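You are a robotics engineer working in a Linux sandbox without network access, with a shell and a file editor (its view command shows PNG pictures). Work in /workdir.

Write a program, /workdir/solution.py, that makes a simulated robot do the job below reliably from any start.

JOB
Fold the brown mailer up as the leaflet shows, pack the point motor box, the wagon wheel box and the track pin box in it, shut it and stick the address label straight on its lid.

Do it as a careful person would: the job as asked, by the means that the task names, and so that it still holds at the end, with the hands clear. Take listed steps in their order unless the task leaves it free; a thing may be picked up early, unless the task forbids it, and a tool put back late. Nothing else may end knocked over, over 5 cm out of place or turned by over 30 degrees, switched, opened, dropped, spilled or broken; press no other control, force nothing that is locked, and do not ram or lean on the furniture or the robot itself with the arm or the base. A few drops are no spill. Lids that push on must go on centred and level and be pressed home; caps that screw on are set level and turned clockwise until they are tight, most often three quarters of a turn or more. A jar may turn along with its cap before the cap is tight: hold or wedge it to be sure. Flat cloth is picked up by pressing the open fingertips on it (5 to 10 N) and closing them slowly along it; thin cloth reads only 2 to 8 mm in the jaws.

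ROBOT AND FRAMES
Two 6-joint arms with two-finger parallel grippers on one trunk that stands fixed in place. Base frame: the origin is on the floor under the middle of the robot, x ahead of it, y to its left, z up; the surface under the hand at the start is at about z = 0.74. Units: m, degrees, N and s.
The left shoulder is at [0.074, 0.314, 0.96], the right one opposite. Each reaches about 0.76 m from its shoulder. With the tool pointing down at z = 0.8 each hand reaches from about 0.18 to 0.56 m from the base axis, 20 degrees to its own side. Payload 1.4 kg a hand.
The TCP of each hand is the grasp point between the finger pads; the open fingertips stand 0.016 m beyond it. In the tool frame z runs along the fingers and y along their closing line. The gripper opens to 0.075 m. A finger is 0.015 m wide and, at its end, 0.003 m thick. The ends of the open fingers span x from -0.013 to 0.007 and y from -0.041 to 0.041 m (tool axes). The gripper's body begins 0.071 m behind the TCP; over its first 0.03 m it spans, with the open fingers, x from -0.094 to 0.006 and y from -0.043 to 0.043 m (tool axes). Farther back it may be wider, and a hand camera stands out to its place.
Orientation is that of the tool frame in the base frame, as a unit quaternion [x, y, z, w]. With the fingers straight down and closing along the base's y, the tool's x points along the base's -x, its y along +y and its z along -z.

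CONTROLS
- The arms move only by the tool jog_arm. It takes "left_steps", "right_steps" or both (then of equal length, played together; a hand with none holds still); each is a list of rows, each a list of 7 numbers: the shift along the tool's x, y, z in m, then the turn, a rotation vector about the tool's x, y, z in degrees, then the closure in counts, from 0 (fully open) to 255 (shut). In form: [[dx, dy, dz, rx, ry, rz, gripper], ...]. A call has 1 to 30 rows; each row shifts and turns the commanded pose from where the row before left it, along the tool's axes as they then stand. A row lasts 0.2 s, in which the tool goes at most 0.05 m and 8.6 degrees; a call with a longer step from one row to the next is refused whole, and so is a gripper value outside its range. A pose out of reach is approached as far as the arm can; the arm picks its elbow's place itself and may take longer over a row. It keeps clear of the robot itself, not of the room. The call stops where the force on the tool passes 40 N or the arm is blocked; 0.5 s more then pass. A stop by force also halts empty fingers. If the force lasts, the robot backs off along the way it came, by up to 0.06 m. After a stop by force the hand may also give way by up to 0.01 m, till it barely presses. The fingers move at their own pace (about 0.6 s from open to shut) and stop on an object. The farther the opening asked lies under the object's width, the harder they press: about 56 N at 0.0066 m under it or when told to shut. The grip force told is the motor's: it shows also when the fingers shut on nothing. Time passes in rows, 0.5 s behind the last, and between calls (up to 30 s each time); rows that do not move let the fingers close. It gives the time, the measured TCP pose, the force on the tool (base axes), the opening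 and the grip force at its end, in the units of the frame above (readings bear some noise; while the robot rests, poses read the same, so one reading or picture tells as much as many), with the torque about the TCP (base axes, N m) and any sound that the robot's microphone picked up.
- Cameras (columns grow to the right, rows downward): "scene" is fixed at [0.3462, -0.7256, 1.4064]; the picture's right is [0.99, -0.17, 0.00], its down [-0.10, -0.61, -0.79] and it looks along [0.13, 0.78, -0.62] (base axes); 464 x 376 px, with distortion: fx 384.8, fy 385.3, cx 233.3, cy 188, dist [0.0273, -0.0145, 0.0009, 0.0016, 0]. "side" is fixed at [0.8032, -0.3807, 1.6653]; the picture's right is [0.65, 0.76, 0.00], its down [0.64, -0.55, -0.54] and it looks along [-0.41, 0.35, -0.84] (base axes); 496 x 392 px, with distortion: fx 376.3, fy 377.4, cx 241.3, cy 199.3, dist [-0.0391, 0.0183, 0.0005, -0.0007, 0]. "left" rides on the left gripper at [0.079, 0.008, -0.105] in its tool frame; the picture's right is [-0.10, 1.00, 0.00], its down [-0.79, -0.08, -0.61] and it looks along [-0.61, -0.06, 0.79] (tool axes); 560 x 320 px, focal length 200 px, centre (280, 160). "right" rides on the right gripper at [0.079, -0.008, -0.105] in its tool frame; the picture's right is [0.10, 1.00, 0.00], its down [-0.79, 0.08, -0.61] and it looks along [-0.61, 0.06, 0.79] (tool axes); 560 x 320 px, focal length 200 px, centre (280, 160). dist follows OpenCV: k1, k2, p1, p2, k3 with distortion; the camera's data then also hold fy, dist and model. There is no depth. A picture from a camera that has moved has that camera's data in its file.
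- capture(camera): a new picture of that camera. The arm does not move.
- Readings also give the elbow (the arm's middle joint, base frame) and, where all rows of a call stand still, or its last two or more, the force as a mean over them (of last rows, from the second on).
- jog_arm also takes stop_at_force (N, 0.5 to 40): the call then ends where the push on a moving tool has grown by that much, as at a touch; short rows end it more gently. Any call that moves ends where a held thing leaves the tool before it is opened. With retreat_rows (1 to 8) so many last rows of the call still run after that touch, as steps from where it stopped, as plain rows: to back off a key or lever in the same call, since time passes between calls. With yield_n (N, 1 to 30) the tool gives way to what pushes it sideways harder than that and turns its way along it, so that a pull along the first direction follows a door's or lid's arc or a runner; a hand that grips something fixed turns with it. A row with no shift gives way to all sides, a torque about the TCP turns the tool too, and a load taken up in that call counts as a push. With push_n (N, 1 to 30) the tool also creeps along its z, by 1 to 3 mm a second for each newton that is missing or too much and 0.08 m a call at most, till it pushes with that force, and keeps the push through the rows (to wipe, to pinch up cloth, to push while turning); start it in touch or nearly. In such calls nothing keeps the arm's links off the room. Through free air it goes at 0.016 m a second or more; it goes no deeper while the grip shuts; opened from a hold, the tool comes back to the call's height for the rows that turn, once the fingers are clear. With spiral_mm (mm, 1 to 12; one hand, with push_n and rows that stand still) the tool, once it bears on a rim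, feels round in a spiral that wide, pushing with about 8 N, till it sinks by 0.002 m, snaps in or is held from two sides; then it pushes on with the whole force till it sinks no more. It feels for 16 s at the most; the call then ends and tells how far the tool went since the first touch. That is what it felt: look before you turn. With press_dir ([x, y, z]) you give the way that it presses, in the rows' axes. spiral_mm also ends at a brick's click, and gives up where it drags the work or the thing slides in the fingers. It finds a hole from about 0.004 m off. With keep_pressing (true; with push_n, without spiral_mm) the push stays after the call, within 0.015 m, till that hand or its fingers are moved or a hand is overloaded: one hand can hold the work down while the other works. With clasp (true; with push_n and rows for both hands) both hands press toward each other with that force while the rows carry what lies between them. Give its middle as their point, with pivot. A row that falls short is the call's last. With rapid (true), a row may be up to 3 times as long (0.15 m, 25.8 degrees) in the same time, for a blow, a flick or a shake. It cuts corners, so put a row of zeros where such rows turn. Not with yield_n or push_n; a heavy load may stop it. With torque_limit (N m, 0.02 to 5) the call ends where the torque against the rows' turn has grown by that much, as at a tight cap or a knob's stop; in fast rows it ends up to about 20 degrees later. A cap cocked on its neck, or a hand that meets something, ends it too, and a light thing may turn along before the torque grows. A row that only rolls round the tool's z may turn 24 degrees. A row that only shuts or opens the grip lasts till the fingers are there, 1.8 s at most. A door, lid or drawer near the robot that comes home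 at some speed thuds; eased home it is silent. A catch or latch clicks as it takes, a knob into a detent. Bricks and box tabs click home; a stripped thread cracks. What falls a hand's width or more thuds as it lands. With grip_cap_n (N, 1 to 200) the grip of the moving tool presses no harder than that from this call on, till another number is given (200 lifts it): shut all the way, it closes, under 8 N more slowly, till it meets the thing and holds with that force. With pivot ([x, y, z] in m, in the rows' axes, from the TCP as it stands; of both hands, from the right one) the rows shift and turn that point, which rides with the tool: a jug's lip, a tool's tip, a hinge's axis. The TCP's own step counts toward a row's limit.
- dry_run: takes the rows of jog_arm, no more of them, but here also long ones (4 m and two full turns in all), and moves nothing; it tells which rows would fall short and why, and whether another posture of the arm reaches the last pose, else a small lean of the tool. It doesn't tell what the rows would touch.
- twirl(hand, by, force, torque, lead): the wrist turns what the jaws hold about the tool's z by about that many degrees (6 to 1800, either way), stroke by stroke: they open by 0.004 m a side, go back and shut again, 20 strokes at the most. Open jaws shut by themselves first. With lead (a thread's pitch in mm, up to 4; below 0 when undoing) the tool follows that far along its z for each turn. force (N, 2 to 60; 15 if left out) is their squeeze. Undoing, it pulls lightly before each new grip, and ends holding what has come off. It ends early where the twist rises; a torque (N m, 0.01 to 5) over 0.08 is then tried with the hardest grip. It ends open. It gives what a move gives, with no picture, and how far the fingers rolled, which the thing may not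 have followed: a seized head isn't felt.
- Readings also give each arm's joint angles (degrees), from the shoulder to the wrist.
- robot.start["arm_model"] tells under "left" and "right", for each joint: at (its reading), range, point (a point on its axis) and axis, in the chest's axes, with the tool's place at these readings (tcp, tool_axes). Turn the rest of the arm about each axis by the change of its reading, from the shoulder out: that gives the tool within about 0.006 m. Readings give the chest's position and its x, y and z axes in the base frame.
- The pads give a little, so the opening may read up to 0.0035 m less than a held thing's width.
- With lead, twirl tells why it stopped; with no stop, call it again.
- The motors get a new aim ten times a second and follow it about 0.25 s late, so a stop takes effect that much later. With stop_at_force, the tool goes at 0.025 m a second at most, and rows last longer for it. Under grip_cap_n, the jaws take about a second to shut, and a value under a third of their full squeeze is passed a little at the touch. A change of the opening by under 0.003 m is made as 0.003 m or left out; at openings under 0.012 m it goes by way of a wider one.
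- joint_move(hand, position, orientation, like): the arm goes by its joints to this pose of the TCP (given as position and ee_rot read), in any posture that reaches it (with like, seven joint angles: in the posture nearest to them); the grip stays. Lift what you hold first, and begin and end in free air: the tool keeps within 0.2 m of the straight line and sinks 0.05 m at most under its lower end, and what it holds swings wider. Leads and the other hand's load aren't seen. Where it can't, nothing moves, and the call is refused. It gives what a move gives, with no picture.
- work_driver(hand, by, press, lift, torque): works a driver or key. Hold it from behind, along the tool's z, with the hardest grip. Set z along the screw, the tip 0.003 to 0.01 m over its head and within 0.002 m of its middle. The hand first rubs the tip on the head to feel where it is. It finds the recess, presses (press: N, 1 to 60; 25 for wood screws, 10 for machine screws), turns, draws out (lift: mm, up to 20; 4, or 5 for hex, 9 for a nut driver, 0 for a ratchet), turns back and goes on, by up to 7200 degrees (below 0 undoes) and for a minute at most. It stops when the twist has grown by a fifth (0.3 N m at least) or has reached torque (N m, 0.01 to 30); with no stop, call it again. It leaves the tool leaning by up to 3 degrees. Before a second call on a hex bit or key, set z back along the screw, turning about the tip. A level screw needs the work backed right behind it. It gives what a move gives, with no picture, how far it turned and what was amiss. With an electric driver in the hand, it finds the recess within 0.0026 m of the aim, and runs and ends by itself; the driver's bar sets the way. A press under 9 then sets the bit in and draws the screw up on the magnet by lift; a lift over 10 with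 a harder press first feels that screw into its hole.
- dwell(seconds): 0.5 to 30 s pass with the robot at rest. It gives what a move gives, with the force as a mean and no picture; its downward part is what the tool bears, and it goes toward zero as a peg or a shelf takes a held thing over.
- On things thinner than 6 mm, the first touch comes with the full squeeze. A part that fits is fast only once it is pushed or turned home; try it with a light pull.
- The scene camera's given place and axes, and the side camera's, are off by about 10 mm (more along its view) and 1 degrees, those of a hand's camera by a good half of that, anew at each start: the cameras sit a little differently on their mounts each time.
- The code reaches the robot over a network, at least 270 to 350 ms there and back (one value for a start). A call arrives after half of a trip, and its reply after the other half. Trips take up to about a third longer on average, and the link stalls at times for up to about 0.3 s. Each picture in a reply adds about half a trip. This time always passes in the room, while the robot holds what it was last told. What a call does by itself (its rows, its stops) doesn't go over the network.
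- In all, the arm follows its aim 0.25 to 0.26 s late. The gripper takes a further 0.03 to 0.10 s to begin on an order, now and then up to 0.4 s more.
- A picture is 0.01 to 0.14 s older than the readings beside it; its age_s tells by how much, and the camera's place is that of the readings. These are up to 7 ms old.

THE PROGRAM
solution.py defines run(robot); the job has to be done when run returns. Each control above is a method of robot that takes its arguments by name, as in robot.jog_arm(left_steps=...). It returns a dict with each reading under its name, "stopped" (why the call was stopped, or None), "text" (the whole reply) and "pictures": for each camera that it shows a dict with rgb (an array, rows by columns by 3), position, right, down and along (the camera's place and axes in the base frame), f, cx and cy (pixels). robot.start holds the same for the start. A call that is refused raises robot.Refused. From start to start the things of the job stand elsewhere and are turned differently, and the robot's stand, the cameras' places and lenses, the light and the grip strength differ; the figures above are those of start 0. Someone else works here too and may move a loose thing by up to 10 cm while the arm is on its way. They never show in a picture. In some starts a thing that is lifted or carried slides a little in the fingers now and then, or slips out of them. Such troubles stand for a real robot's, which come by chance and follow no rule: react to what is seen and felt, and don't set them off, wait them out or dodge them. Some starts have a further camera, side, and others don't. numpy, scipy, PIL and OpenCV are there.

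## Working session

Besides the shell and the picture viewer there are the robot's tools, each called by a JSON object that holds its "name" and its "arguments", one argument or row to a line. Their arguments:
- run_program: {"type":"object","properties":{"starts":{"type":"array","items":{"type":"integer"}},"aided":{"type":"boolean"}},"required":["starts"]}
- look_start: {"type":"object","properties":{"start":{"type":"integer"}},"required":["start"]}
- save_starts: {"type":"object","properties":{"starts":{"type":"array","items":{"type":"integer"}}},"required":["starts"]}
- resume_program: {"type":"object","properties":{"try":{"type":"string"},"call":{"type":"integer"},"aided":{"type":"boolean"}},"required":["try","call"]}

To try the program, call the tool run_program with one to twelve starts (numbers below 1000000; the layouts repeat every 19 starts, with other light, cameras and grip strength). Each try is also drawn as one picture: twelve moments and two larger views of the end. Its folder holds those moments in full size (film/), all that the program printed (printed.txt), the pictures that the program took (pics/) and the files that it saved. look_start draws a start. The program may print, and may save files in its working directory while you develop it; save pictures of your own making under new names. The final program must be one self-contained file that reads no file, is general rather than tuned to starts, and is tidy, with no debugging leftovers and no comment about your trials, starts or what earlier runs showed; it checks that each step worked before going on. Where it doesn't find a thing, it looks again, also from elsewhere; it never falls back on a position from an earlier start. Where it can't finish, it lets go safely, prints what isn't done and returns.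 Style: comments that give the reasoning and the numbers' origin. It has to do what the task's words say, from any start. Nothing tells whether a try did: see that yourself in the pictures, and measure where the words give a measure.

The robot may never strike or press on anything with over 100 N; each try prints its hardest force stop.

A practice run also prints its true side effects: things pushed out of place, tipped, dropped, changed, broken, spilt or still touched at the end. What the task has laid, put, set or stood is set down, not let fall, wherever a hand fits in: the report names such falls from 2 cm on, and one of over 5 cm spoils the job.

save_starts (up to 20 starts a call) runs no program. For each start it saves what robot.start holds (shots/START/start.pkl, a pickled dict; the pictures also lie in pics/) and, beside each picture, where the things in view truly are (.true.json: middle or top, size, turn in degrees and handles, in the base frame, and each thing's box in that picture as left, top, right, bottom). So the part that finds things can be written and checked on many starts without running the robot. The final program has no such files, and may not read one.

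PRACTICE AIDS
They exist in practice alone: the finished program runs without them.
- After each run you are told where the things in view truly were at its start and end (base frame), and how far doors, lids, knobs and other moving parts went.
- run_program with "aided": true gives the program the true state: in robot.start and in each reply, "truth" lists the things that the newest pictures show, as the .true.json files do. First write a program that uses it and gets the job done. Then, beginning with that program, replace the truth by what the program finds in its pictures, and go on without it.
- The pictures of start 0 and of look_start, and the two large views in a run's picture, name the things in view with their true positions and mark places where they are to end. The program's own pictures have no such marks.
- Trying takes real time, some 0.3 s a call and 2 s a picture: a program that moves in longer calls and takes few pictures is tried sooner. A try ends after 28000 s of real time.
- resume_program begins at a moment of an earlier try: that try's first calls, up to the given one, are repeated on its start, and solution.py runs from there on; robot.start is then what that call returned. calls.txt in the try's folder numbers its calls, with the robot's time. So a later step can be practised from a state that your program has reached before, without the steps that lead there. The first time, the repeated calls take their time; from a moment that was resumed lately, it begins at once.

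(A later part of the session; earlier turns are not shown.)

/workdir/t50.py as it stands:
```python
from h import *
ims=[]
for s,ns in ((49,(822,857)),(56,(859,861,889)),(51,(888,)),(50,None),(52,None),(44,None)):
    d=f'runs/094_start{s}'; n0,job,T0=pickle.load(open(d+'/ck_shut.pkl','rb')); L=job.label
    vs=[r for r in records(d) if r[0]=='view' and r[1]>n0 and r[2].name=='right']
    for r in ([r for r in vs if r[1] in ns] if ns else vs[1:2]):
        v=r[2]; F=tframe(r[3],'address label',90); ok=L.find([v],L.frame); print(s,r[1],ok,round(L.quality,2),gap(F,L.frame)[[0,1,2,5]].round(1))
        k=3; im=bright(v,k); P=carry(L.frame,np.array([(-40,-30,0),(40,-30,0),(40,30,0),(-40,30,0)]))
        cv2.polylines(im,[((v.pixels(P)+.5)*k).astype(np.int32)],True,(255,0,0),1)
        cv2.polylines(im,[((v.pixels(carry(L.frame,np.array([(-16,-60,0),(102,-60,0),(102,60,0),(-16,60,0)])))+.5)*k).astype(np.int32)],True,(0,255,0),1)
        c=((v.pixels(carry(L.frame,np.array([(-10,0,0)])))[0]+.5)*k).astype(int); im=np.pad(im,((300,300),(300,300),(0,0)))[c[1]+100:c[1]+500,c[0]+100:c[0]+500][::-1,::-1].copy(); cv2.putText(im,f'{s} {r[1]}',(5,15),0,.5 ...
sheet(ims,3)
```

```bash
cd /workdir; python3 t50.py; cat src/f_job.py
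```

```text
49 822 True 0.94 [-6.9 -1.9  0.  -0.1]
49 857 True 0.89 [ 4.6 -2.1  0.  -0.3]
56 859 True 0.89 [-6.4  3.1  0.   1.9]
56 861 True 0.62 [5.8 0.5 0.  0.6]
56 889 True 0.95 [-0.4  0.3  0.   1.7]
51 888 True 0.9 [-13.8  -1.2   0.    1.7]
50 842 True 0.85 [ 0.4 -6.8  0.  -0.3]
52 787 True 0.88 [-8.  -5.2  0.   0.2]
44 981 True 0.65 [ 1.1 -1.8  0.   0.4]


# ---------------------------------------------------------------- what is known, and the basic moves

SAG = 5.5       # degrees by which the back wall stands steeper when the floor is flat than when the blank is tipped
LOOKOUTS = ((420, 330, 0), (340, 200, -50), (330, 400, 50), (520, 250, -60), (400, 60, -75), (330, 120, -120))


class Job:
    """What is known of the table, and the moves that every step is made of."""

    def __init__(self, robot):
        self.rig = Rig(robot)
        self.arms = self.rig.arms
        self.mailer, self.tipped = None, False
        self.edge = 0.0             # the table reaches at least this near the robot
        self.boxes, self.label, self.board, self.leaflet = other_things()
        self.rests = {}
        self.busy = set()           # hands that hold the mailer and must stay

    @property
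    def frame(self):
        return self.mailer.frame

    @property
    def angles(self):
        return self.mailer.angles

    def expect(self, angles):
        self.mailer = self.mailer.folded(angles)

    def obstacles(self):
        things = (*self.boxes, self.label, self.board, self.leaflet)
        return {t.name: (t.solid, t.frame) for t in things if t.frame is not None}

    def world(self, mailer=None):
        return {**self.obstacles(), **(panels_of(mailer or self.lying(self.tipped)) if self.mailer else {})}

    def cameras(self, first=None):
        return list(dict.fromkeys([first or "scene", *self.rig.fixed, *HANDS]))

    # ---- looking

    def lying(self, tipped):
        """With its front up and its back not yet, the blank may tip back until the lid lies on the table."""
        return self.mailer.folded({"floor": self.angles["back"] - SAG, "back": 0}) if tipped else self.mailer

    def see(self, first=None, ranges=None, least=1, doubt=2.0):
        """Fit the mailer anew, taking one camera after another until its place and the angles with these ranges are certain.

        What a hand's camera shows of that arm's error becomes its trim, so that hand and mailer
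        agree where they are about to meet.
        """
        ranges, cameras = ranges or {}, self.cameras(first)

        def measured(tipped, frame):
            wanted = {name: span for name, span in ranges.items() if not (tipped and name == "back")}
            return measure(views, Mailer(frame, self.lying(tipped).angles), wanted)

        views = [self.rig.look(camera) for camera in cameras[:least - 1]]
        for camera in cameras[least - 1:]:
            views.append(self.rig.look(camera))
            fit = measured(self.tipped, self.frame)
            if fit.met > 70 and fit.share > 0.6 and all(fit.doubt[c] < doubt and lead > 10 for c, lead in fit.leads.items()):
                break
        else:
            for tipped in (False, True)[:1 + (self.angles["front"] > 30 and 20 < self.angles["back"] < 50)]:
                if fit.share < 0.7 and tipped != self.tipped:
                    fit = max(fit, measured(tipped, self.frame), key=lambda f: f.score)
                if fit.share < 0.55:    # it has been pushed, or someone has moved it
                    shape = self.lying(tipped)
                    moved = max((fit_mailer(views, Mailer(frame, shape.angles), (12, 12, 0, 0, 0, 5), only=~moved_by(ranges))
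                                 for frame in mailer_thing(shape).places(views)), key=lambda f: f.score, default=fit)
                    fit = max(fit, measured(tipped, moved.frame), key=lambda f: f.score)
            if fit.share < 0.4 or fit.met < 60:
                raise Trouble("the mailer is not to be seen in the shape expected")
        for view, found in zip(views, fit.cameras):
            if view.hand and view.hand not in self.busy:
                self.arms[view.hand].trim = found @ inverse(view.pose) @ self.arms[view.hand].trim
        self.mailer = Mailer(fit.frame, {**self.angles, **{c: fit.angles[c] for name in fit.leads for c in alike(name, 0)}})
        self.tipped = fit.angles["floor"] > 10
        if self.tipped:
            self.expect({"back": fit.angles["floor"] + SAG})
        return fit

    def spot(self, thing, hand, fixed=False):
        """Find a thing where it was, else anywhere; if need be, the hands go to look from other places."""
        views = [self.rig.look(camera) for camera in (self.rig.fixed if fixed else [hand])]
        rise = 2 * (thing in self.boxes and not fixed)      # a box may lie on something else than its board
        if thing.frame is not None and thing.find(views, thing.frame, rise) and thing.quality > 0.55:
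            return
        views += [] if fixed else [self.rig.look(camera) for camera in self.rig.fixed]
        for spy, target in [(None, None)] + [(h, tool((x, y * SIDE[h], 920), (15, 0), facing * SIDE[h]))
                                              for h in (hand, other_hand(hand)) for x, y, facing in LOOKOUTS]:
            if spy and spy not in self.busy:
                q, miss = self.arms[spy].reach(target)
                if miss > 10 or min(self.room(spy, q, OPEN).values()) < 15:
                    continue
                self.travel(spy, target, OPEN)
                views = [self.rig.look(camera) for camera in (spy, *self.rig.fixed)]
            if thing.find(views):
                return
        raise Trouble(f"the {thing.name} is nowhere to be seen")

    # ---- moving through free air

    def room(self, hand, q, opening):
        return Posture(self.arms[hand], q, opening).room(self.world(), Posture(self.arms[other_hand(hand)]))

    def travel(self, hand, target, opening=None, like=None, yielding=False):
        """Go round everything to a pose; the other hand makes way if it has to and is free to."""
        arm, other = self.arms[hand], other_hand(hand)
        opening = arm.grip if opening is None else opening
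        if np.linalg.norm(gap(arm.true(arm.aim_q), target)) > 70:
            arm.trim = np.eye(4)
        goal, miss = arm.reach(target) if like is None else arm.solve(target, like)
        if miss > 15:
            raise Trouble(f"the {hand} hand cannot reach {np.round(target[:3, 3])}")
        for guard in (0, 12, 24):
            arm.unbias()
            way, stays = None, yielding or other in self.busy or self.parked(other)
            if stays or self.room(hand, goal, opening)["other arm"] > 70:
                way = route(arm, goal, max(opening, arm.grip), self.world(), Posture(self.arms[other]), guard)
            if way is None and not stays:
                self.travel(other, self.rest(other), yielding=True)
                continue
            if way is None:
                break
            stopped = self.rig.play({hand: self.rig.thin(arm, [(q, opening) for q in way])}, may_stop=True)
            if not stopped:
                return
            if "reach" not in stopped:
                raise Trouble(f"the {hand} arm was stopped on its way: {stopped}")
        raise Trouble(f"the {hand} hand finds no free way to {np.round(target[:3, 3])}")

    def rest(self, hand):
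        """Where a hand waits: aside, facing the mailer, and hiding the least of it from the fixed cameras."""
        if hand not in self.rests:
            arm, k = self.arms[hand], SIDE[hand]
            eyes = np.array([View(self.rig.robot.start["pictures"][c]).told[:3, 3] for c in self.rig.fixed])[:, None, None]
            rays = unit(block(range(280, 560, 40), range(-180, 181, 60), [780])[:, None] - eyes)

            def hidden(T):
                balls, radii = arm.links(arm.reach(T)[0])
                balls, radii = np.r_[balls, [carry(T, (-30, 0, -80))]], np.r_[radii, 70]
                return (np.linalg.norm(cross(rays, balls - eyes), axis=-1) < radii + 10).any(-1).mean()

            self.rests[hand] = min((tool((x, k * y, 950), (20 * cosd(facing), -20 * k * sind(facing)), -facing * k) for x, y, facing in
                                    ((320, 370, 65), (270, 470, 50), (200, 540, 30), (440, 400, 70))), key=lambda T: round(8 * hidden(T)))
        return self.rests[hand]

    def parked(self, hand):
        return np.linalg.norm(gap(self.arms[hand].now(), self.rest(hand))) < 50

    def park(self, *hands):
        for hand in hands or HANDS:
            if not self.parked(hand):
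                self.travel(hand, self.rest(hand))

    def approach(self, hand, key, opening, like=None, thing=None, **looking):
        """Go to the pose that `key` gives for the mailer, or the thing, as it then is, and look again from there."""
        for _ in range(3):
            target = key()
            self.travel(hand, target, opening, like)
            if thing:
                self.spot(thing, hand)
            else:
                self.see(hand, **looking)
            if np.linalg.norm(gap(target, key())) < 12:
                self.rig.go(hand, key(), slack=15)
                return self.rig.settle(hand)
        raise Trouble("it does not stay where it was seen")

    def rating(self, hand, keys, opening, ignore=(), enough=8.0, spare=12.0):
        """The least room, up to enough, that a hand has at these (pose, mailer); it counts against them if they are barely in reach."""
        arm = self.arms[hand]
        worst, q = enough, arm.reach(keys[0][0])[0]
        for target, mailer in keys:
            q, miss = arm.solve(target, q)
            farther = arm.solve(pose(spare * unit((target[:3, 3] - arm.points[0]) * (1, 1, 0))) @ target, q)[1]
            room = Posture(arm, q, opening).room(self.world(mailer))
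            worst = min(worst, enough - miss - farther / 3 + 0.5, *(v for n, v in room.items() if not n.startswith(("fingers table", *ignore))))
        return worst

    def feasible(self, hand, options, opening, ignore=(), enough=8.0, spare=12.0):
        """The first of the options (value, keys) that has enough room, else the best."""
        rated = []
        for value, keys in options:
            rated.append((self.rating(hand, keys, opening, ignore, enough, spare), value))
            if rated[-1][0] >= enough:
                break
        return max(rated, key=lambda r: r[0])[1]

    # ---- holding and letting go

    def hold(self, hand, spots, force, against, shapes=({},), z=CARD + 1):
        """Press the card down with the shut fingertips, in a posture that leaves room for the other hand's poses."""
        arm, other, k = self.arms[hand], self.arms[other_hand(hand)], SIDE[hand]
        q = other.reach(against[0])[0]
        postures = [Posture(other, q := other.solve(T, q)[0], 50) for T in against]
        worlds = [self.world(self.mailer.folded(shape)) for shape in shapes]

        under = ["fingers table"] + ["fingers " + n for n, T in unfold({**self.angles, **shapes[0]}).items() if abs(T[2, 2]) > 0.999]

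        def key(choice, up):
            inward, spot, forward, facing = choice
            return self.frame @ tool((*spot, z + up), (forward, -k * inward), -k * facing)

        def room(choice):
            q, miss = arm.reach(key(choice, 8))
            mine = Posture(arm, q, 0)
            rooms = [v + 12 * (n in under) for world in worlds for n, v in mine.room(world).items()]
            return min(20 - miss, *rooms, *(mine.from_arm(p) - 5 for p in postures))

        rated = []
        for choice in product((12, 25, 40), spots, (5, -5, 15, 28), (0, 30, 60, 90)):
            rated.append((room(choice), choice))
            if rated[-1][0] > 16:
                break
        choice = max(rated)[1]
        B_LOG("    hold", round(max(rated)[0]), choice)
        self.approach(hand, lambda: key(choice, 12 + self.tipped * (HALF_X + 10 - choice[1][0]) * 0.75), 0)
        self.busy.add(hand)
        self.tipped = False
        self.rig.touch(hand, key(choice, 0), force=force)

    def lift(self, *hands):
        for hand in hands:
            here = self.arms[hand].now()
            self.rig.go(hand, here, raised(here, 25), slack=30, may_stop=True)
            self.busy.discard(hand)

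    def release(self, hand, opening=16, distance=45):
        """Open the jaws and draw the fingers straight back."""
        self.rig.grasp(hand, opening, may_stop=True)
        self.rig.go(hand, withdrawn(self.arms[hand].true(self.arms[hand].aim_q), distance), slack=40)
        self.busy.discard(hand)

    def let_go(self, *hands):
        """After a mishap: free these hands, or both, and take them out of the way."""
        hands = hands or HANDS
        self.busy -= set(hands)
        for hand in hands:
            arm = self.arms[hand]
            arm.load = None
            if not self.parked(hand):
                self.rig.go(hand, (arm.now(), min(arm.opening + 14, OPEN)), may_stop=True, slack=40, grip_cap_n=200)
                here = arm.now()

                def room(way):
                    return sum(min(self.room(hand, arm.solve(pose(t * way) @ here, arm.q)[0], arm.grip).values()) for t in (0.3, 0.6, 1))

                ways = [45 * unit(a * UP - b * here[:3, 2] + (c, 0, 0)) for a, b, c in ((0.3, 1, 0), (1, 1, 0), (1, 0, 0), (1, 0, 0.7))]
                self.rig.go(hand, pose(max(ways, key=room)) @ here, speed=60, may_stop=True, slack=60)
        for hand in hands:
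            try:
                self.park(hand)
            except Trouble:     # hemmed in, as far as is known; above it all there is room
                self.rig.go(hand, raised(self.arms[hand].now(), 90), speed=60, may_stop=True, slack=90)
        self.park(*hands)

    def insist(self, what, act, check, tries=4):
        """Act until the check says that it has worked."""
        upset = False
        for attempt in range(tries + 1):
            try:
                if upset:
                    self.let_go()
                if attempt and check():
                    return
                upset = False
                if attempt < tries:
                    act()
            except (Trouble, self.rig.robot.Refused) as trouble:
                print(f"{what}: {trouble}")
                upset = True
        raise Defeat(what)

    # ---- where to work

    def station(self, nominal, leeway, shapes=({},), hands=(), front=45.0):
        """A frame near the nominal (x, y, yaw) at which the mailer's shapes and these hand poses (in its frame) clear its neighbours.

        The table must reach `front` mm nearer than its middle. Where the mailer will do as it lies, that is the answer.
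        """
        outlines = [np.vstack([carry(T, SLABS[n].points[::3]) for n, T in unfold({**self.angles, **s}).items()]) for s in ({}, *shapes)]
        grips = [carry(T, solid.points[::3]) for T, opening in hands for solid in hand_solids(opening)]
        points, here = np.vstack(outlines + grips), np.r_[self.frame[:2, 3], yaw_of(self.frame)]

        def crowding(place, points, margin):
            return sum(max(margin - solid.distance(carry(inverse(T) @ level(*place), points)).min(), 0) ** 2
                       for solid, T in (*self.obstacles().values(), (STAND, pose((14, 0, 0))))) / 9

        def cost(place):
            on_the_way = sum(crowding(here + t * (place - here), outlines[0], 6) for t in (0.3, 0.65))
            return ((((place - nominal) / leeway) ** 2).sum() + crowding(place, points, 16) + on_the_way
                    + max(self.edge + front - place[0], 0) ** 2 / 16)

        moves = block(*[(-1, 0, 1)] * 3) * leeway
        place = min([here, *(nominal + 1.5 * moves), *(nominal + np.outer((-4, -3, 3, 4), (0, leeway[1], 0)))], key=cost)
        for scale in (1, 1, 0.5, 0.5, 0.25, 0.25):
            place = min(place + scale * moves, key=cost)
        return self.frame if cost(here) < cost(place) + 1.5 else level(*place)


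# ---------------------------------------------------------------- the survey

# Postures from which a hand looks at the blank: shift from the anchor, lean and facing (all for
# the left hand), and opening. They differ in every joint, so that each joint's error shows.
SIGHTS = (((0, 0, 170), (15, -15), -20, 75), ((-20, 50, 110), (0, 0), 0, 0), ((0, 150, 90), (5, -48), 0, 75),
          ((-10, 60, 110), (45, -10), 10, 75), ((40, -30, 110), (30, -10), 30, 0), ((0, 20, 100), (15, -15), -80, 75),
          ((-60, 0, 130), (20, 5), -120, 0), ((60, 40, 90), (35, -25), -40, 75))


def find_neighbours(job, views):
    """Find what lies round the mailer, so that it can be kept clear of."""
    views = [masked(view, job.mailer, PANELS) for view in views]
    for thing in (job.leaflet, *job.boxes, job.board):
        if not thing.find([view for view in views if not view.hand]):
            thing.find(views, lenient=True)
    job.spot(job.label, "right", fixed=True)
    job.park()


def survey(job):
    """Find the flat blank, and learn from it how the arms and cameras truly stand."""
    rig = job.rig
    job.park("left", "right")
    for _ in range(3):
        views = [rig.look(c) for c in job.cameras()]
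        blank = mailer_thing(Mailer(np.eye(4)))
        if not blank.find(views, lenient=True):
            continue
        job.mailer = Mailer(blank.frame)
        job.leaflet.find(views)
        sights = [sight(view, job.mailer) for view in views]
        anchor = np.clip(job.frame[:3, 3], (350, -30, TABLE), (400, 30, TABLE))
        for hand, k in SIDE.items():
            for (x, y, z), lean, facing, opening in SIGHTS:
                target = tool(anchor + (x, k * y, z), (lean[0], k * lean[1]), k * facing)
                q, miss = job.arms[hand].reach(target)
                if miss < 10 and min(job.room(hand, q, opening).values()) > 20:
                    job.travel(hand, target, opening)
                    sights.append(sight(rig.look(hand), job.mailer))
            job.park(hand)
        # The sightings fit together only if the blank has lain still meanwhile.
        again = sight(rig.look("scene"), job.mailer)
        if not sights[0] or not again or np.linalg.norm(inverse(again[1])[:3, 3] - inverse(sights[0][1])[:3, 3]) > 3:
            continue
        sights = [s for s in sights if s]
        if all(sum(s[0].hand == hand for s in sights) >= 4 for hand in HANDS):
            job.mailer = Mailer(calibrate(rig, sights, job.frame))
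            for view, seen, _ in sights:
                view.pose = job.frame @ seen
            find_neighbours(job, [s[0] for s in sights])
            # The blank lay with its nearest corner no more than about 20 mm over the table's edge.
            job.edge = min(carry(T, SLABS[n].points)[:, 0].min() for n, T in zip(PANELS, job.mailer.panels)) + 20
            B_MARK(job, "cal")
            return
    raise Trouble("the flat blank was not seen well enough")
```

View /workdir/v/a.png

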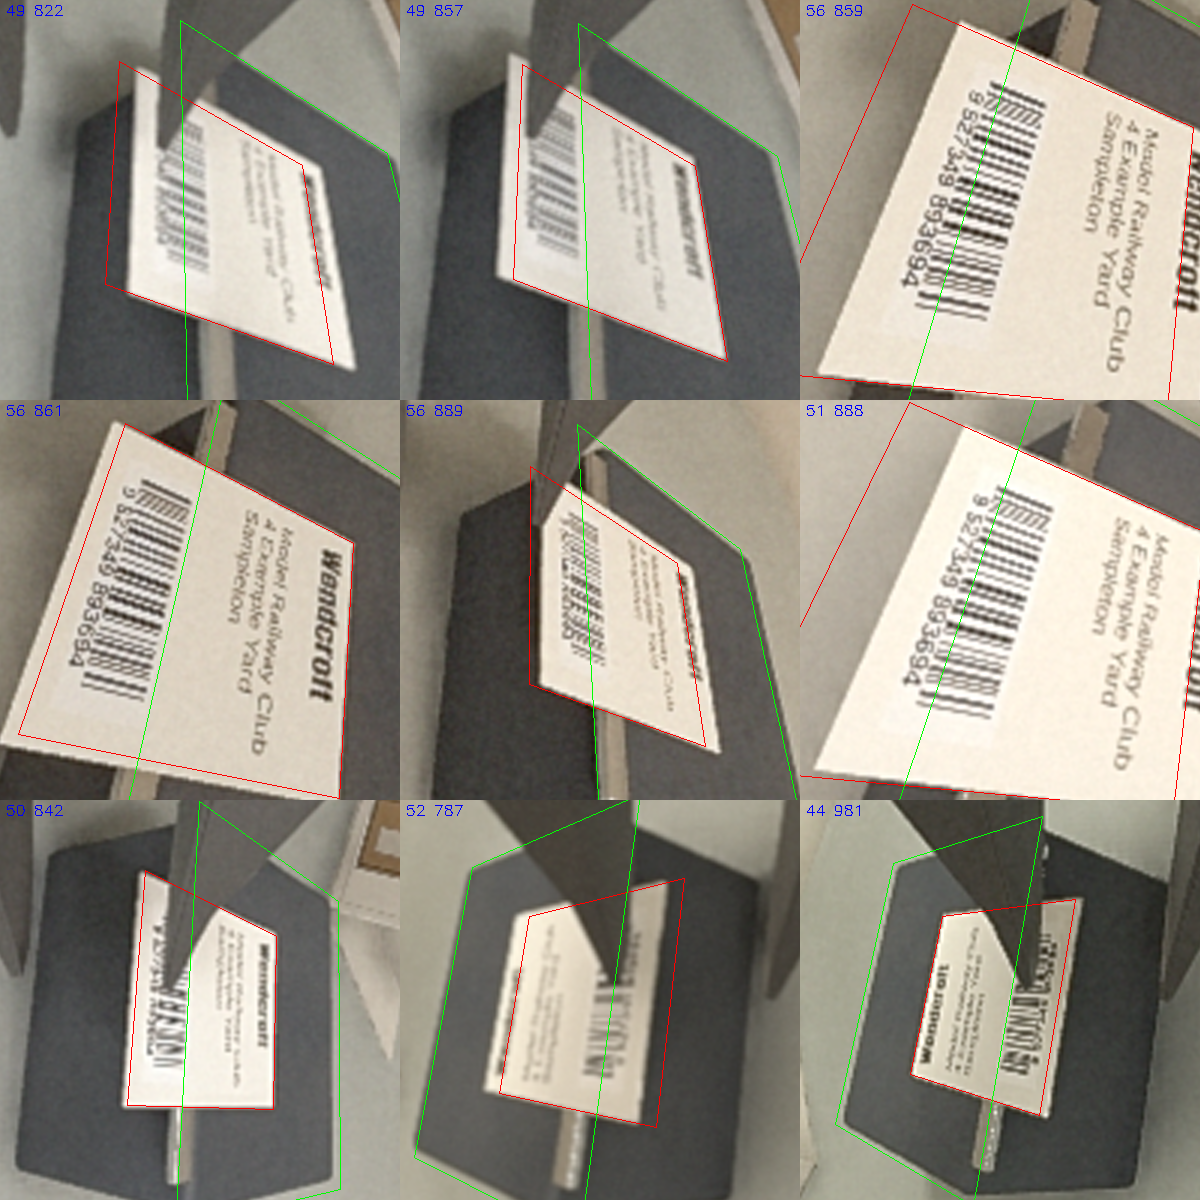

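```bash
cd /workdir; cat ed.py; cat src/b_arm.py | sed -n 95,400p
```

```text
import glob,sys
sys.tracebacklimit=0
def path(f): return f if '/' in f else glob.glob('/workdir/src/'+f+'*')[0]
def sub(f,*pairs):
    f=path(f); s=open(f).read()
    for a,b in zip(pairs[::2],pairs[1::2]):
        if s.count(a)!=1: print('FAILED',f,s.count(a),a[:90]); continue
        s=s.replace(a,b)
    open(f,'w').write(s)
def cut(f,a,b,new):
    f=path(f); s=open(f).read()
    if s.count(a)!=1: return print('FAILED cut',f,s.count(a),a[:90])
    i=s.index(a); k=s.index(b,i+1) if b else len(s)
    open(f,'w').write(s[:i]+new+s[k:])
            T[k] = T[k - 1] @ T[k]
        R = T[:, :3, :3]
        return T[5] @ self.tool, (R @ self.axes[..., None])[..., 0], (R @ self.points[..., None])[..., 0] + T[:, :3, 3]

    def weight(self, q):
        """Torque of the links' weight on each joint, with rough masses for an arm of this size."""
        T, axes, at = self.chain(q)
        middles = np.array([at[0], (at[1] + at[2]) / 2, (at[2] + at[3]) / 2, at[4], at[5], carry(T, (-35, 0, -110))])
        newtons = np.triu(np.tile([0, 14.0, 10.0, 4.5, 4.0, 7.0], (6, 1)))
        levers = (newtons @ middles - newtons.sum(1)[:, None] * at) / 1000
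        return (cross(levers, -UP) * axes).sum(1)

    def true(self, q, errors=None, weight=None):
        e = self.errors if errors is None else errors
        weight = self.weight(q) if weight is None else weight
        foot = pose(self.points[0]) @ shift(e[12:18]) @ pose(-self.points[0])
        return self.trim @ foot @ self.chain(q + e[:6] + e[6:12] * weight)[0]

    def mount(self, errors=None):
        e = self.errors if errors is None else errors
        return pose(TIP, turn(e[21:24])) @ pose(e[18:21] - TIP) @ self.lens    # turned about the tips, which it sees

    def now(self):
        """True tool pose; the position reading is finer than the joint readings, so it is kept."""
        T = self.true(self.q)
        T[:3, 3] += self.read[:3, 3] - self.chain(self.q)[0][:3, 3]
        return T

    def solve(self, target, q):
        """Joint readings that bring the tool truly to the target, and what is then still amiss (mm)."""
        q, scale = np.array(q, float), np.r_[1, 1, 1, 3, 3, 3]   # a degree counts like 3 mm
        for _ in range(40):
            miss = gap(self.true(q), target) * scale
            if miss @ miss < 0.003:
                break
            T, axes, at = self.chain(q)
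            J = np.r_[cross(axes, T[:3, 3] - at).T * np.pi / 180, 3 * axes.T]
            free = np.ones(6, bool)
            for _ in range(2):      # a joint at its end drops out, the others make up for it
                step = np.linalg.solve((J * free).T @ (J * free) + 0.003 * np.eye(6), (J * free).T @ miss)
                free &= (q + step > self.low() - 1e-6) | (q > self.low() + 0.01)
                free &= (q + step < self.high() + 1e-6) | (q < self.high() - 0.01)
            before, q = q, np.clip(q + step * min(1, 25 / max(abs(step).max(), 1e-9)), self.low(), self.high())
            if abs(q - before).max() < 0.003:
                break
        return q, np.linalg.norm(miss)

    def low(self):
        return np.maximum(self.limits[:, 0] + 1.5, [-180, -90, 22, -90, 0, -180])   # the elbow is straight at 14

    def high(self):
        return self.limits[:, 1] - (1.5, 1.5, 1.5, 5, 1.5, 1.5)      # the wrist needs a command beyond its reading

    def reach(self, target):
        """Like solve, from a seed that faces the target."""
        way = target[:2, 3] - self.points[0, :2]
        first = -self.side * np.degrees(np.arctan2(way[1], way[0]))
        return min((self.solve(target, [first, 40, 70, 55, 90, roll]) for roll in (-60, 60)), key=lambda r: r[1])

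    def pressing(self, target, force, on=TIP):
        """The command under which the tool stands at the target and presses there with this force (N)."""
        q = self.solve(target, self.aim_q)[0]
        T, axes, at = self.chain(q)
        torque = cross(axes, (carry(T, on) - at) / 1000) @ force
        return target @ inverse(T) @ self.chain(q + GIVE * torque)[0]

    def links(self, q):
        """The links from the shoulder to the wrist as a string of balls: their middles and radii."""
        T, _, at = self.chain(q)
        ends = [*at[1:5], carry(T, (-44, 0, -167))]
        return (np.vstack([np.linspace(a, b, n) for a, b, n in zip(ends, ends[1:], (8, 9, 3, 3))]),
                np.repeat([45, 48, 38, 36], (8, 9, 3, 3)))

    def shape(self, q=None, opening=None):
        """The whole arm as convex pieces in the base frame."""
        q = self.q if q is None else q
        T, _, at = self.chain(q)
        true = self.true(q)
        parts = [carry(true, p) for p in hand_parts(self.opening if opening is None else opening)]
        ball = np.r_[np.eye(3), -np.eye(3), block((-.58, .58), (-.58, .58), (-.58, .58))]
        wrist = carry(T, (-44, 0, -167))
        for a, b, radius in ((at[0], at[1], 55), (at[1], at[2], 50), (at[2], at[3], 62), (at[3], at[4], 48), (at[4], wrist, 48)):
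            parts.append(np.r_[a + radius * ball, b + radius * ball] + true[:3, 3] - T[:3, 3])
        return parts


def tool(point, lean=(0, 0), facing=0.0, on=TIP):
    """Tool pose with its point `on` at `point`.

    The fingers hang down with the camera behind them, are turned by `facing` about the vertical,
    and then leant so that they point toward the level vector `lean` by as many degrees as it is long.
    """
    R = turn((lean[1], -lean[0], 0)) @ turn((0, 0, facing)) @ np.diag([-1.0, 1.0, -1.0])
    return pose(np.asarray(point, float) - R @ np.asarray(on, float), R)


def fork(point, roll=0.0, pitch=0.0, facing=0.0, on=TIP):
    """Like tool, but pitched forward within the jaws' plane, then rolled to the left, then turned."""
    R = turn((0, 0, facing)) @ turn((roll, 0, 0)) @ turn((0, -pitch, 0)) @ np.diag([-1.0, 1.0, -1.0])
    return pose(np.asarray(point, float) - R @ np.asarray(on, float), R)


def astride(point, along, camera):
    """Tool pose with the fingertips at `point`, the fingers `along` and the camera on that side of them."""
    z = unit(along)
    y = unit(cross(z, np.asarray(camera, float)))
    R = np.array([cross(y, z), y, z]).T
    return pose(np.asarray(point, float) - R @ TIP, R)


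def raised(T, height):
    return pose((0, 0, height)) @ T


def withdrawn(T, distance):
    return T @ pose((0, 0, -distance))


def shortfall(note):
    """By how many mm a move has fallen short, from the robot's note on it."""
    return 1000 * max(map(float, re.findall(r"short by ([\d.]+) m", str(note))), default=1)


class Rig:
    """Moves the hands through true poses and takes pictures."""

    def __init__(self, robot):
        self.robot = robot
        self.arms = {h: Arm(h, robot.start) for h in HANDS}
        self.fixed = {c: np.zeros(6) for c in ("scene", "side") if c in robot.start["pictures"]}
        self.reply, self.greys = robot.start, {}
        self.clicks = 0

    def note(self, reply):
        self.reply = reply
        self.clicks += str(reply.get("heard")).count("click")
        for arm in self.arms.values():
            arm.take(reply)
        return reply

    def look(self, camera):
        view = View(self.robot.capture(camera=camera)["pictures"][camera])
        view.name = camera
        if camera in self.arms:
            arm = self.arms[camera]
            view.hand, view.q, view.opening = camera, arm.q, arm.opening
            view.rest = inverse(arm.chain(arm.q)[0]) @ view.told @ inverse(arm.lens)    # what the joint readings round off
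            view.pose = arm.true(arm.q) @ view.rest @ arm.mount()
        else:
            view.pose = view.told @ shift(self.fixed[camera])
        for arm in self.arms.values():
            for part in arm.shape()[:8 if arm.name == camera else None]:
                cover(view, part)
        cover(view, STAND.pieces[0])
        view.hidden = cv2.dilate(view.hidden, np.ones((7, 7), np.uint8))
        if camera not in self.greys:
            self.greys[camera] = view.table_grey()
        view.balance(self.greys[camera])
        return view

    def play(self, paths, may_stop=False, **options):
        """Run paths of (joint readings, opening), one entry a row; returns why it stopped, if it did and may."""
        count = max(map(len, paths.values()))
        paths = {hand: path + path[-1:] * (count - len(path)) for hand, path in paths.items()}
        holding = any(arm.grip < arm.opening - 1 and arm.opening > 1 for arm in map(self.arms.get, paths))
        rows = {}
        for hand, path in paths.items():
            arm = self.arms[hand]
            poses = [arm.command] + [arm.chain(q)[0] for q, _ in path[:30]]
            steps = [inverse(a) @ b for a, b in zip(poses, poses[1:])]
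            rows[hand + "_steps"] = [[*map(float, step[:3, 3] / 1000), *map(float, turn_of(step)),
                                      int(round(255 * (1 - np.clip(opening / OPEN, 0, 1))))] for step, (_, opening) in zip(steps, path)]
        reply = self.note(self.robot.jog_arm(**rows, **options))
        stopped, done = reply["stopped"] or next((k for k in reply if "out of reach" in k), None), min(count, 30)
        for hand, path in paths.items():
            arm = self.arms[hand]
            arm.aim_q, arm.grip = path[done - 1]
            arm.command = arm.chain(arm.aim_q)[0]
            if reply["stopped"]:
                arm.command, arm.aim_q, arm.bias = arm.read, arm.q, np.eye(4)
            elif stopped and hand in stopped and shortfall(reply[stopped]) > 3:
                arm.recount(arm.read, arm.q)
        if stopped and not reply["stopped"]:
            # The plans stay within the joints' ranges, so falling short is mostly a matter of some mm.
            stopped = None if "at its end" in str(reply[stopped]) or shortfall(reply[stopped]) < 9 else stopped
        if stopped and "left the tool" in stopped and not holding:
            # Card that has brushed both pads counts as held, so this stop is a false alarm.
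            done, stopped = int(re.search(r"row (\d+)", stopped)[1]) - 1, None
            paths = {hand: self.thin(self.arms[hand], path[done:done + 1]) + path[done + 1:] for hand, path in paths.items()}
            done = 0
        if stopped and not may_stop:
            raise Trouble(f"the move was stopped: {stopped}")
        if stopped or done == count:
            return stopped
        return self.play({hand: path[done:] for hand, path in paths.items()}, may_stop, **options)

    def plan(self, hand, keys, speed=120.0, spin=36.0, on=TIP, slack=6.0):
        """Rows that lead the point `on` in straight lines through the keys: poses or (pose, opening)."""
        arm = self.arms[hand]
        q, opening, at = arm.aim_q, arm.grip, arm.true(arm.aim_q) @ pose(on)
        path = []
        for key in keys:
            target, wanted = key if isinstance(key, tuple) else (key, opening)
            target = target @ pose(on)
            d = gap(at, target)
            count = int(np.ceil(max(np.linalg.norm(d[:3]) / min(speed, 200), np.linalg.norm(d[3:]) / spin, 0.01) * 5 - 0.01))
            for i in range(1, count + 1):
                q, miss = arm.solve(between(at, target, i / count) @ pose(-on), q)
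                path.append((q, opening + (wanted - opening) * i / count))
            if miss > slack:
                raise Trouble(f"the {hand} hand cannot reach {np.round(target[:3, 3])}, by {miss:.0f} mm")
            at, opening = target, wanted
        return self.thin(arm, path)

    @staticmethod
    def thin(arm, path):
        """Split rows that exceed the allowed 50 mm or 8.6 degrees, or swing a joint faster than it follows."""
        out, at, q0 = [], arm.command, arm.aim_q
        for q, opening in path:
            for count in range(max(int(np.ceil((abs(q - q0) / (12, 12, 12, 9, 9, 12)).max())), 1), 200):
                steps = [q0 + (q - q0) * i / count for i in range(1, count + 1)]
                poses = [at] + [arm.chain(step)[0] for step in steps]
                gaps = np.array([gap(a, b) for a, b in zip(poses, poses[1:])]).reshape(-1, 2, 3)
                if (np.linalg.norm(gaps, axis=2) < (48, 8.3)).all():
                    break
            out += [(step, opening) for step in steps]
            at, q0 = poses[-1], q
        return out

    def go(self, hand, *keys, speed=120.0, on=TIP, slack=6.0, **options):
        return self.play({hand: self.plan(hand, keys, speed, on=on, slack=slack)}, **options)

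    def both(self, keys, speed, slack=6.0):
        """Move both hands through their keys so that they begin and end together."""
        paths = {hand: self.plan(hand, mine, speed, slack=slack) for hand, mine in keys.items()}
        count = max(map(len, paths.values()))
        return self.play({hand: [path[i * len(path) // count] for i in range(count)] for hand, path in paths.items()})

    def wait(self, seconds):
        self.note(self.robot.dwell(seconds=seconds))

    def bear(self, hand, force):
        """Lower or raise the command until the hand bears down with this force; it takes about 3 N a mm."""
        arm = self.arms[hand]
        for attempt in range(8):
            miss = force - arm.force[2]
            B_LOG("      bear", 10 * (attempt < 3), force, arm.force, arm.now()[2, 3])
            if abs(miss) < (1 + 0.12 * force) * max(1, attempt / 3):
                return
            self.go(hand, raised(arm.true(arm.aim_q), -np.clip(miss / 3, -4, 4)), speed=25, slack=15)
        raise Trouble(f"the {hand} hand feels nothing to bear on")

    def touch(self, hand, target, on=TIP, force=6.0):
        """Set the point `on` down where the target has it touch, and take the height felt for the true one."""
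        arm = self.arms[hand]
        self.go(hand, arm.pressing(target, -force * UP, on), speed=25, on=on, slack=15)
        self.bear(hand, force)
        error = carry(target, on)[2] - carry(arm.now(), on)[2]
        arm.trim = raised(arm.trim, error)
        q = arm.solve(arm.pressing(arm.now(), -arm.force[2] * UP, on), arm.q)[0]
        arm.recount(arm.chain(q)[0], q)
        return error

    def skim(self, hand, target):
        """Go to a pose close over the table, whose height the fingertips feel first."""
        tips = block((-2, 8), np.outer((-0.5, 0.5), self.arms[hand].grip + np.array([0, 4])).ravel(), [16])
        lowest = min(tips, key=lambda tip: carry(target, tip)[2])
        height = carry(target, lowest)[2] - TABLE
        if height < 7:
            self.go(hand, raised(target, 4 - height), speed=50)
            self.touch(hand, raised(target, -height), lowest, 4)
        self.go(hand, raised(target, max(0.8 - height, 0)), speed=50)
        self.settle(hand)

    def settle(self, hand, within=0.8, tries=3):
        """In free air, take out what the joints' friction has left between command and reading."""
        arm = self.arms[hand]
        wanted, q = arm.chain(arm.aim_q)[0], arm.aim_q
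        for _ in range(tries):
            miss = gap(arm.read @ pose(TIP), wanted @ pose(TIP))
            if np.linalg.norm(miss[:3]) < within and np.linalg.norm(miss[3:]) < 1:
                break
            if np.linalg.norm(arm.force) > 5:      # it is in touch after all, and would only press harder
                break
            arm.recount(arm.read, arm.q)
            self.play({hand: self.thin(arm, [(q, arm.grip)])})

    def grasp(self, hand, opening, **options):
        return self.play({hand: [(self.arms[hand].aim_q, opening)]}, **options)

    def pinch(self, hand, least, most, **options):
        """Shut the jaws and check by their opening that they hold what they should."""
        self.grasp(hand, 0, **options)
        if not least <= self.arms[hand].opening <= most:
            raise Trouble(f"the {hand} hand has shut to {self.arms[hand].opening:.0f} mm, not on what it should hold")


def cover(view, part):
    """Mark the pixels that a convex piece covers; what lies behind the lens is cut off first."""
    depth = view.depth(part) - 5
    ahead, behind = part[depth > 0], part[depth <= 0]
    if len(ahead):
        t = (depth[depth > 0][:, None] / (depth[depth > 0][:, None] - depth[depth <= 0][None]))[..., None]
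        cut = (ahead[:, None] + t * (behind[None] - ahead[:, None])).reshape(-1, 3)
        uv = np.clip(view.pixels(np.r_[ahead, cut]), -2e4, 2e4)
        cv2.fillConvexPoly(view.hidden, cv2.convexHull(np.round(uv).astype(np.int32)), 1)
```

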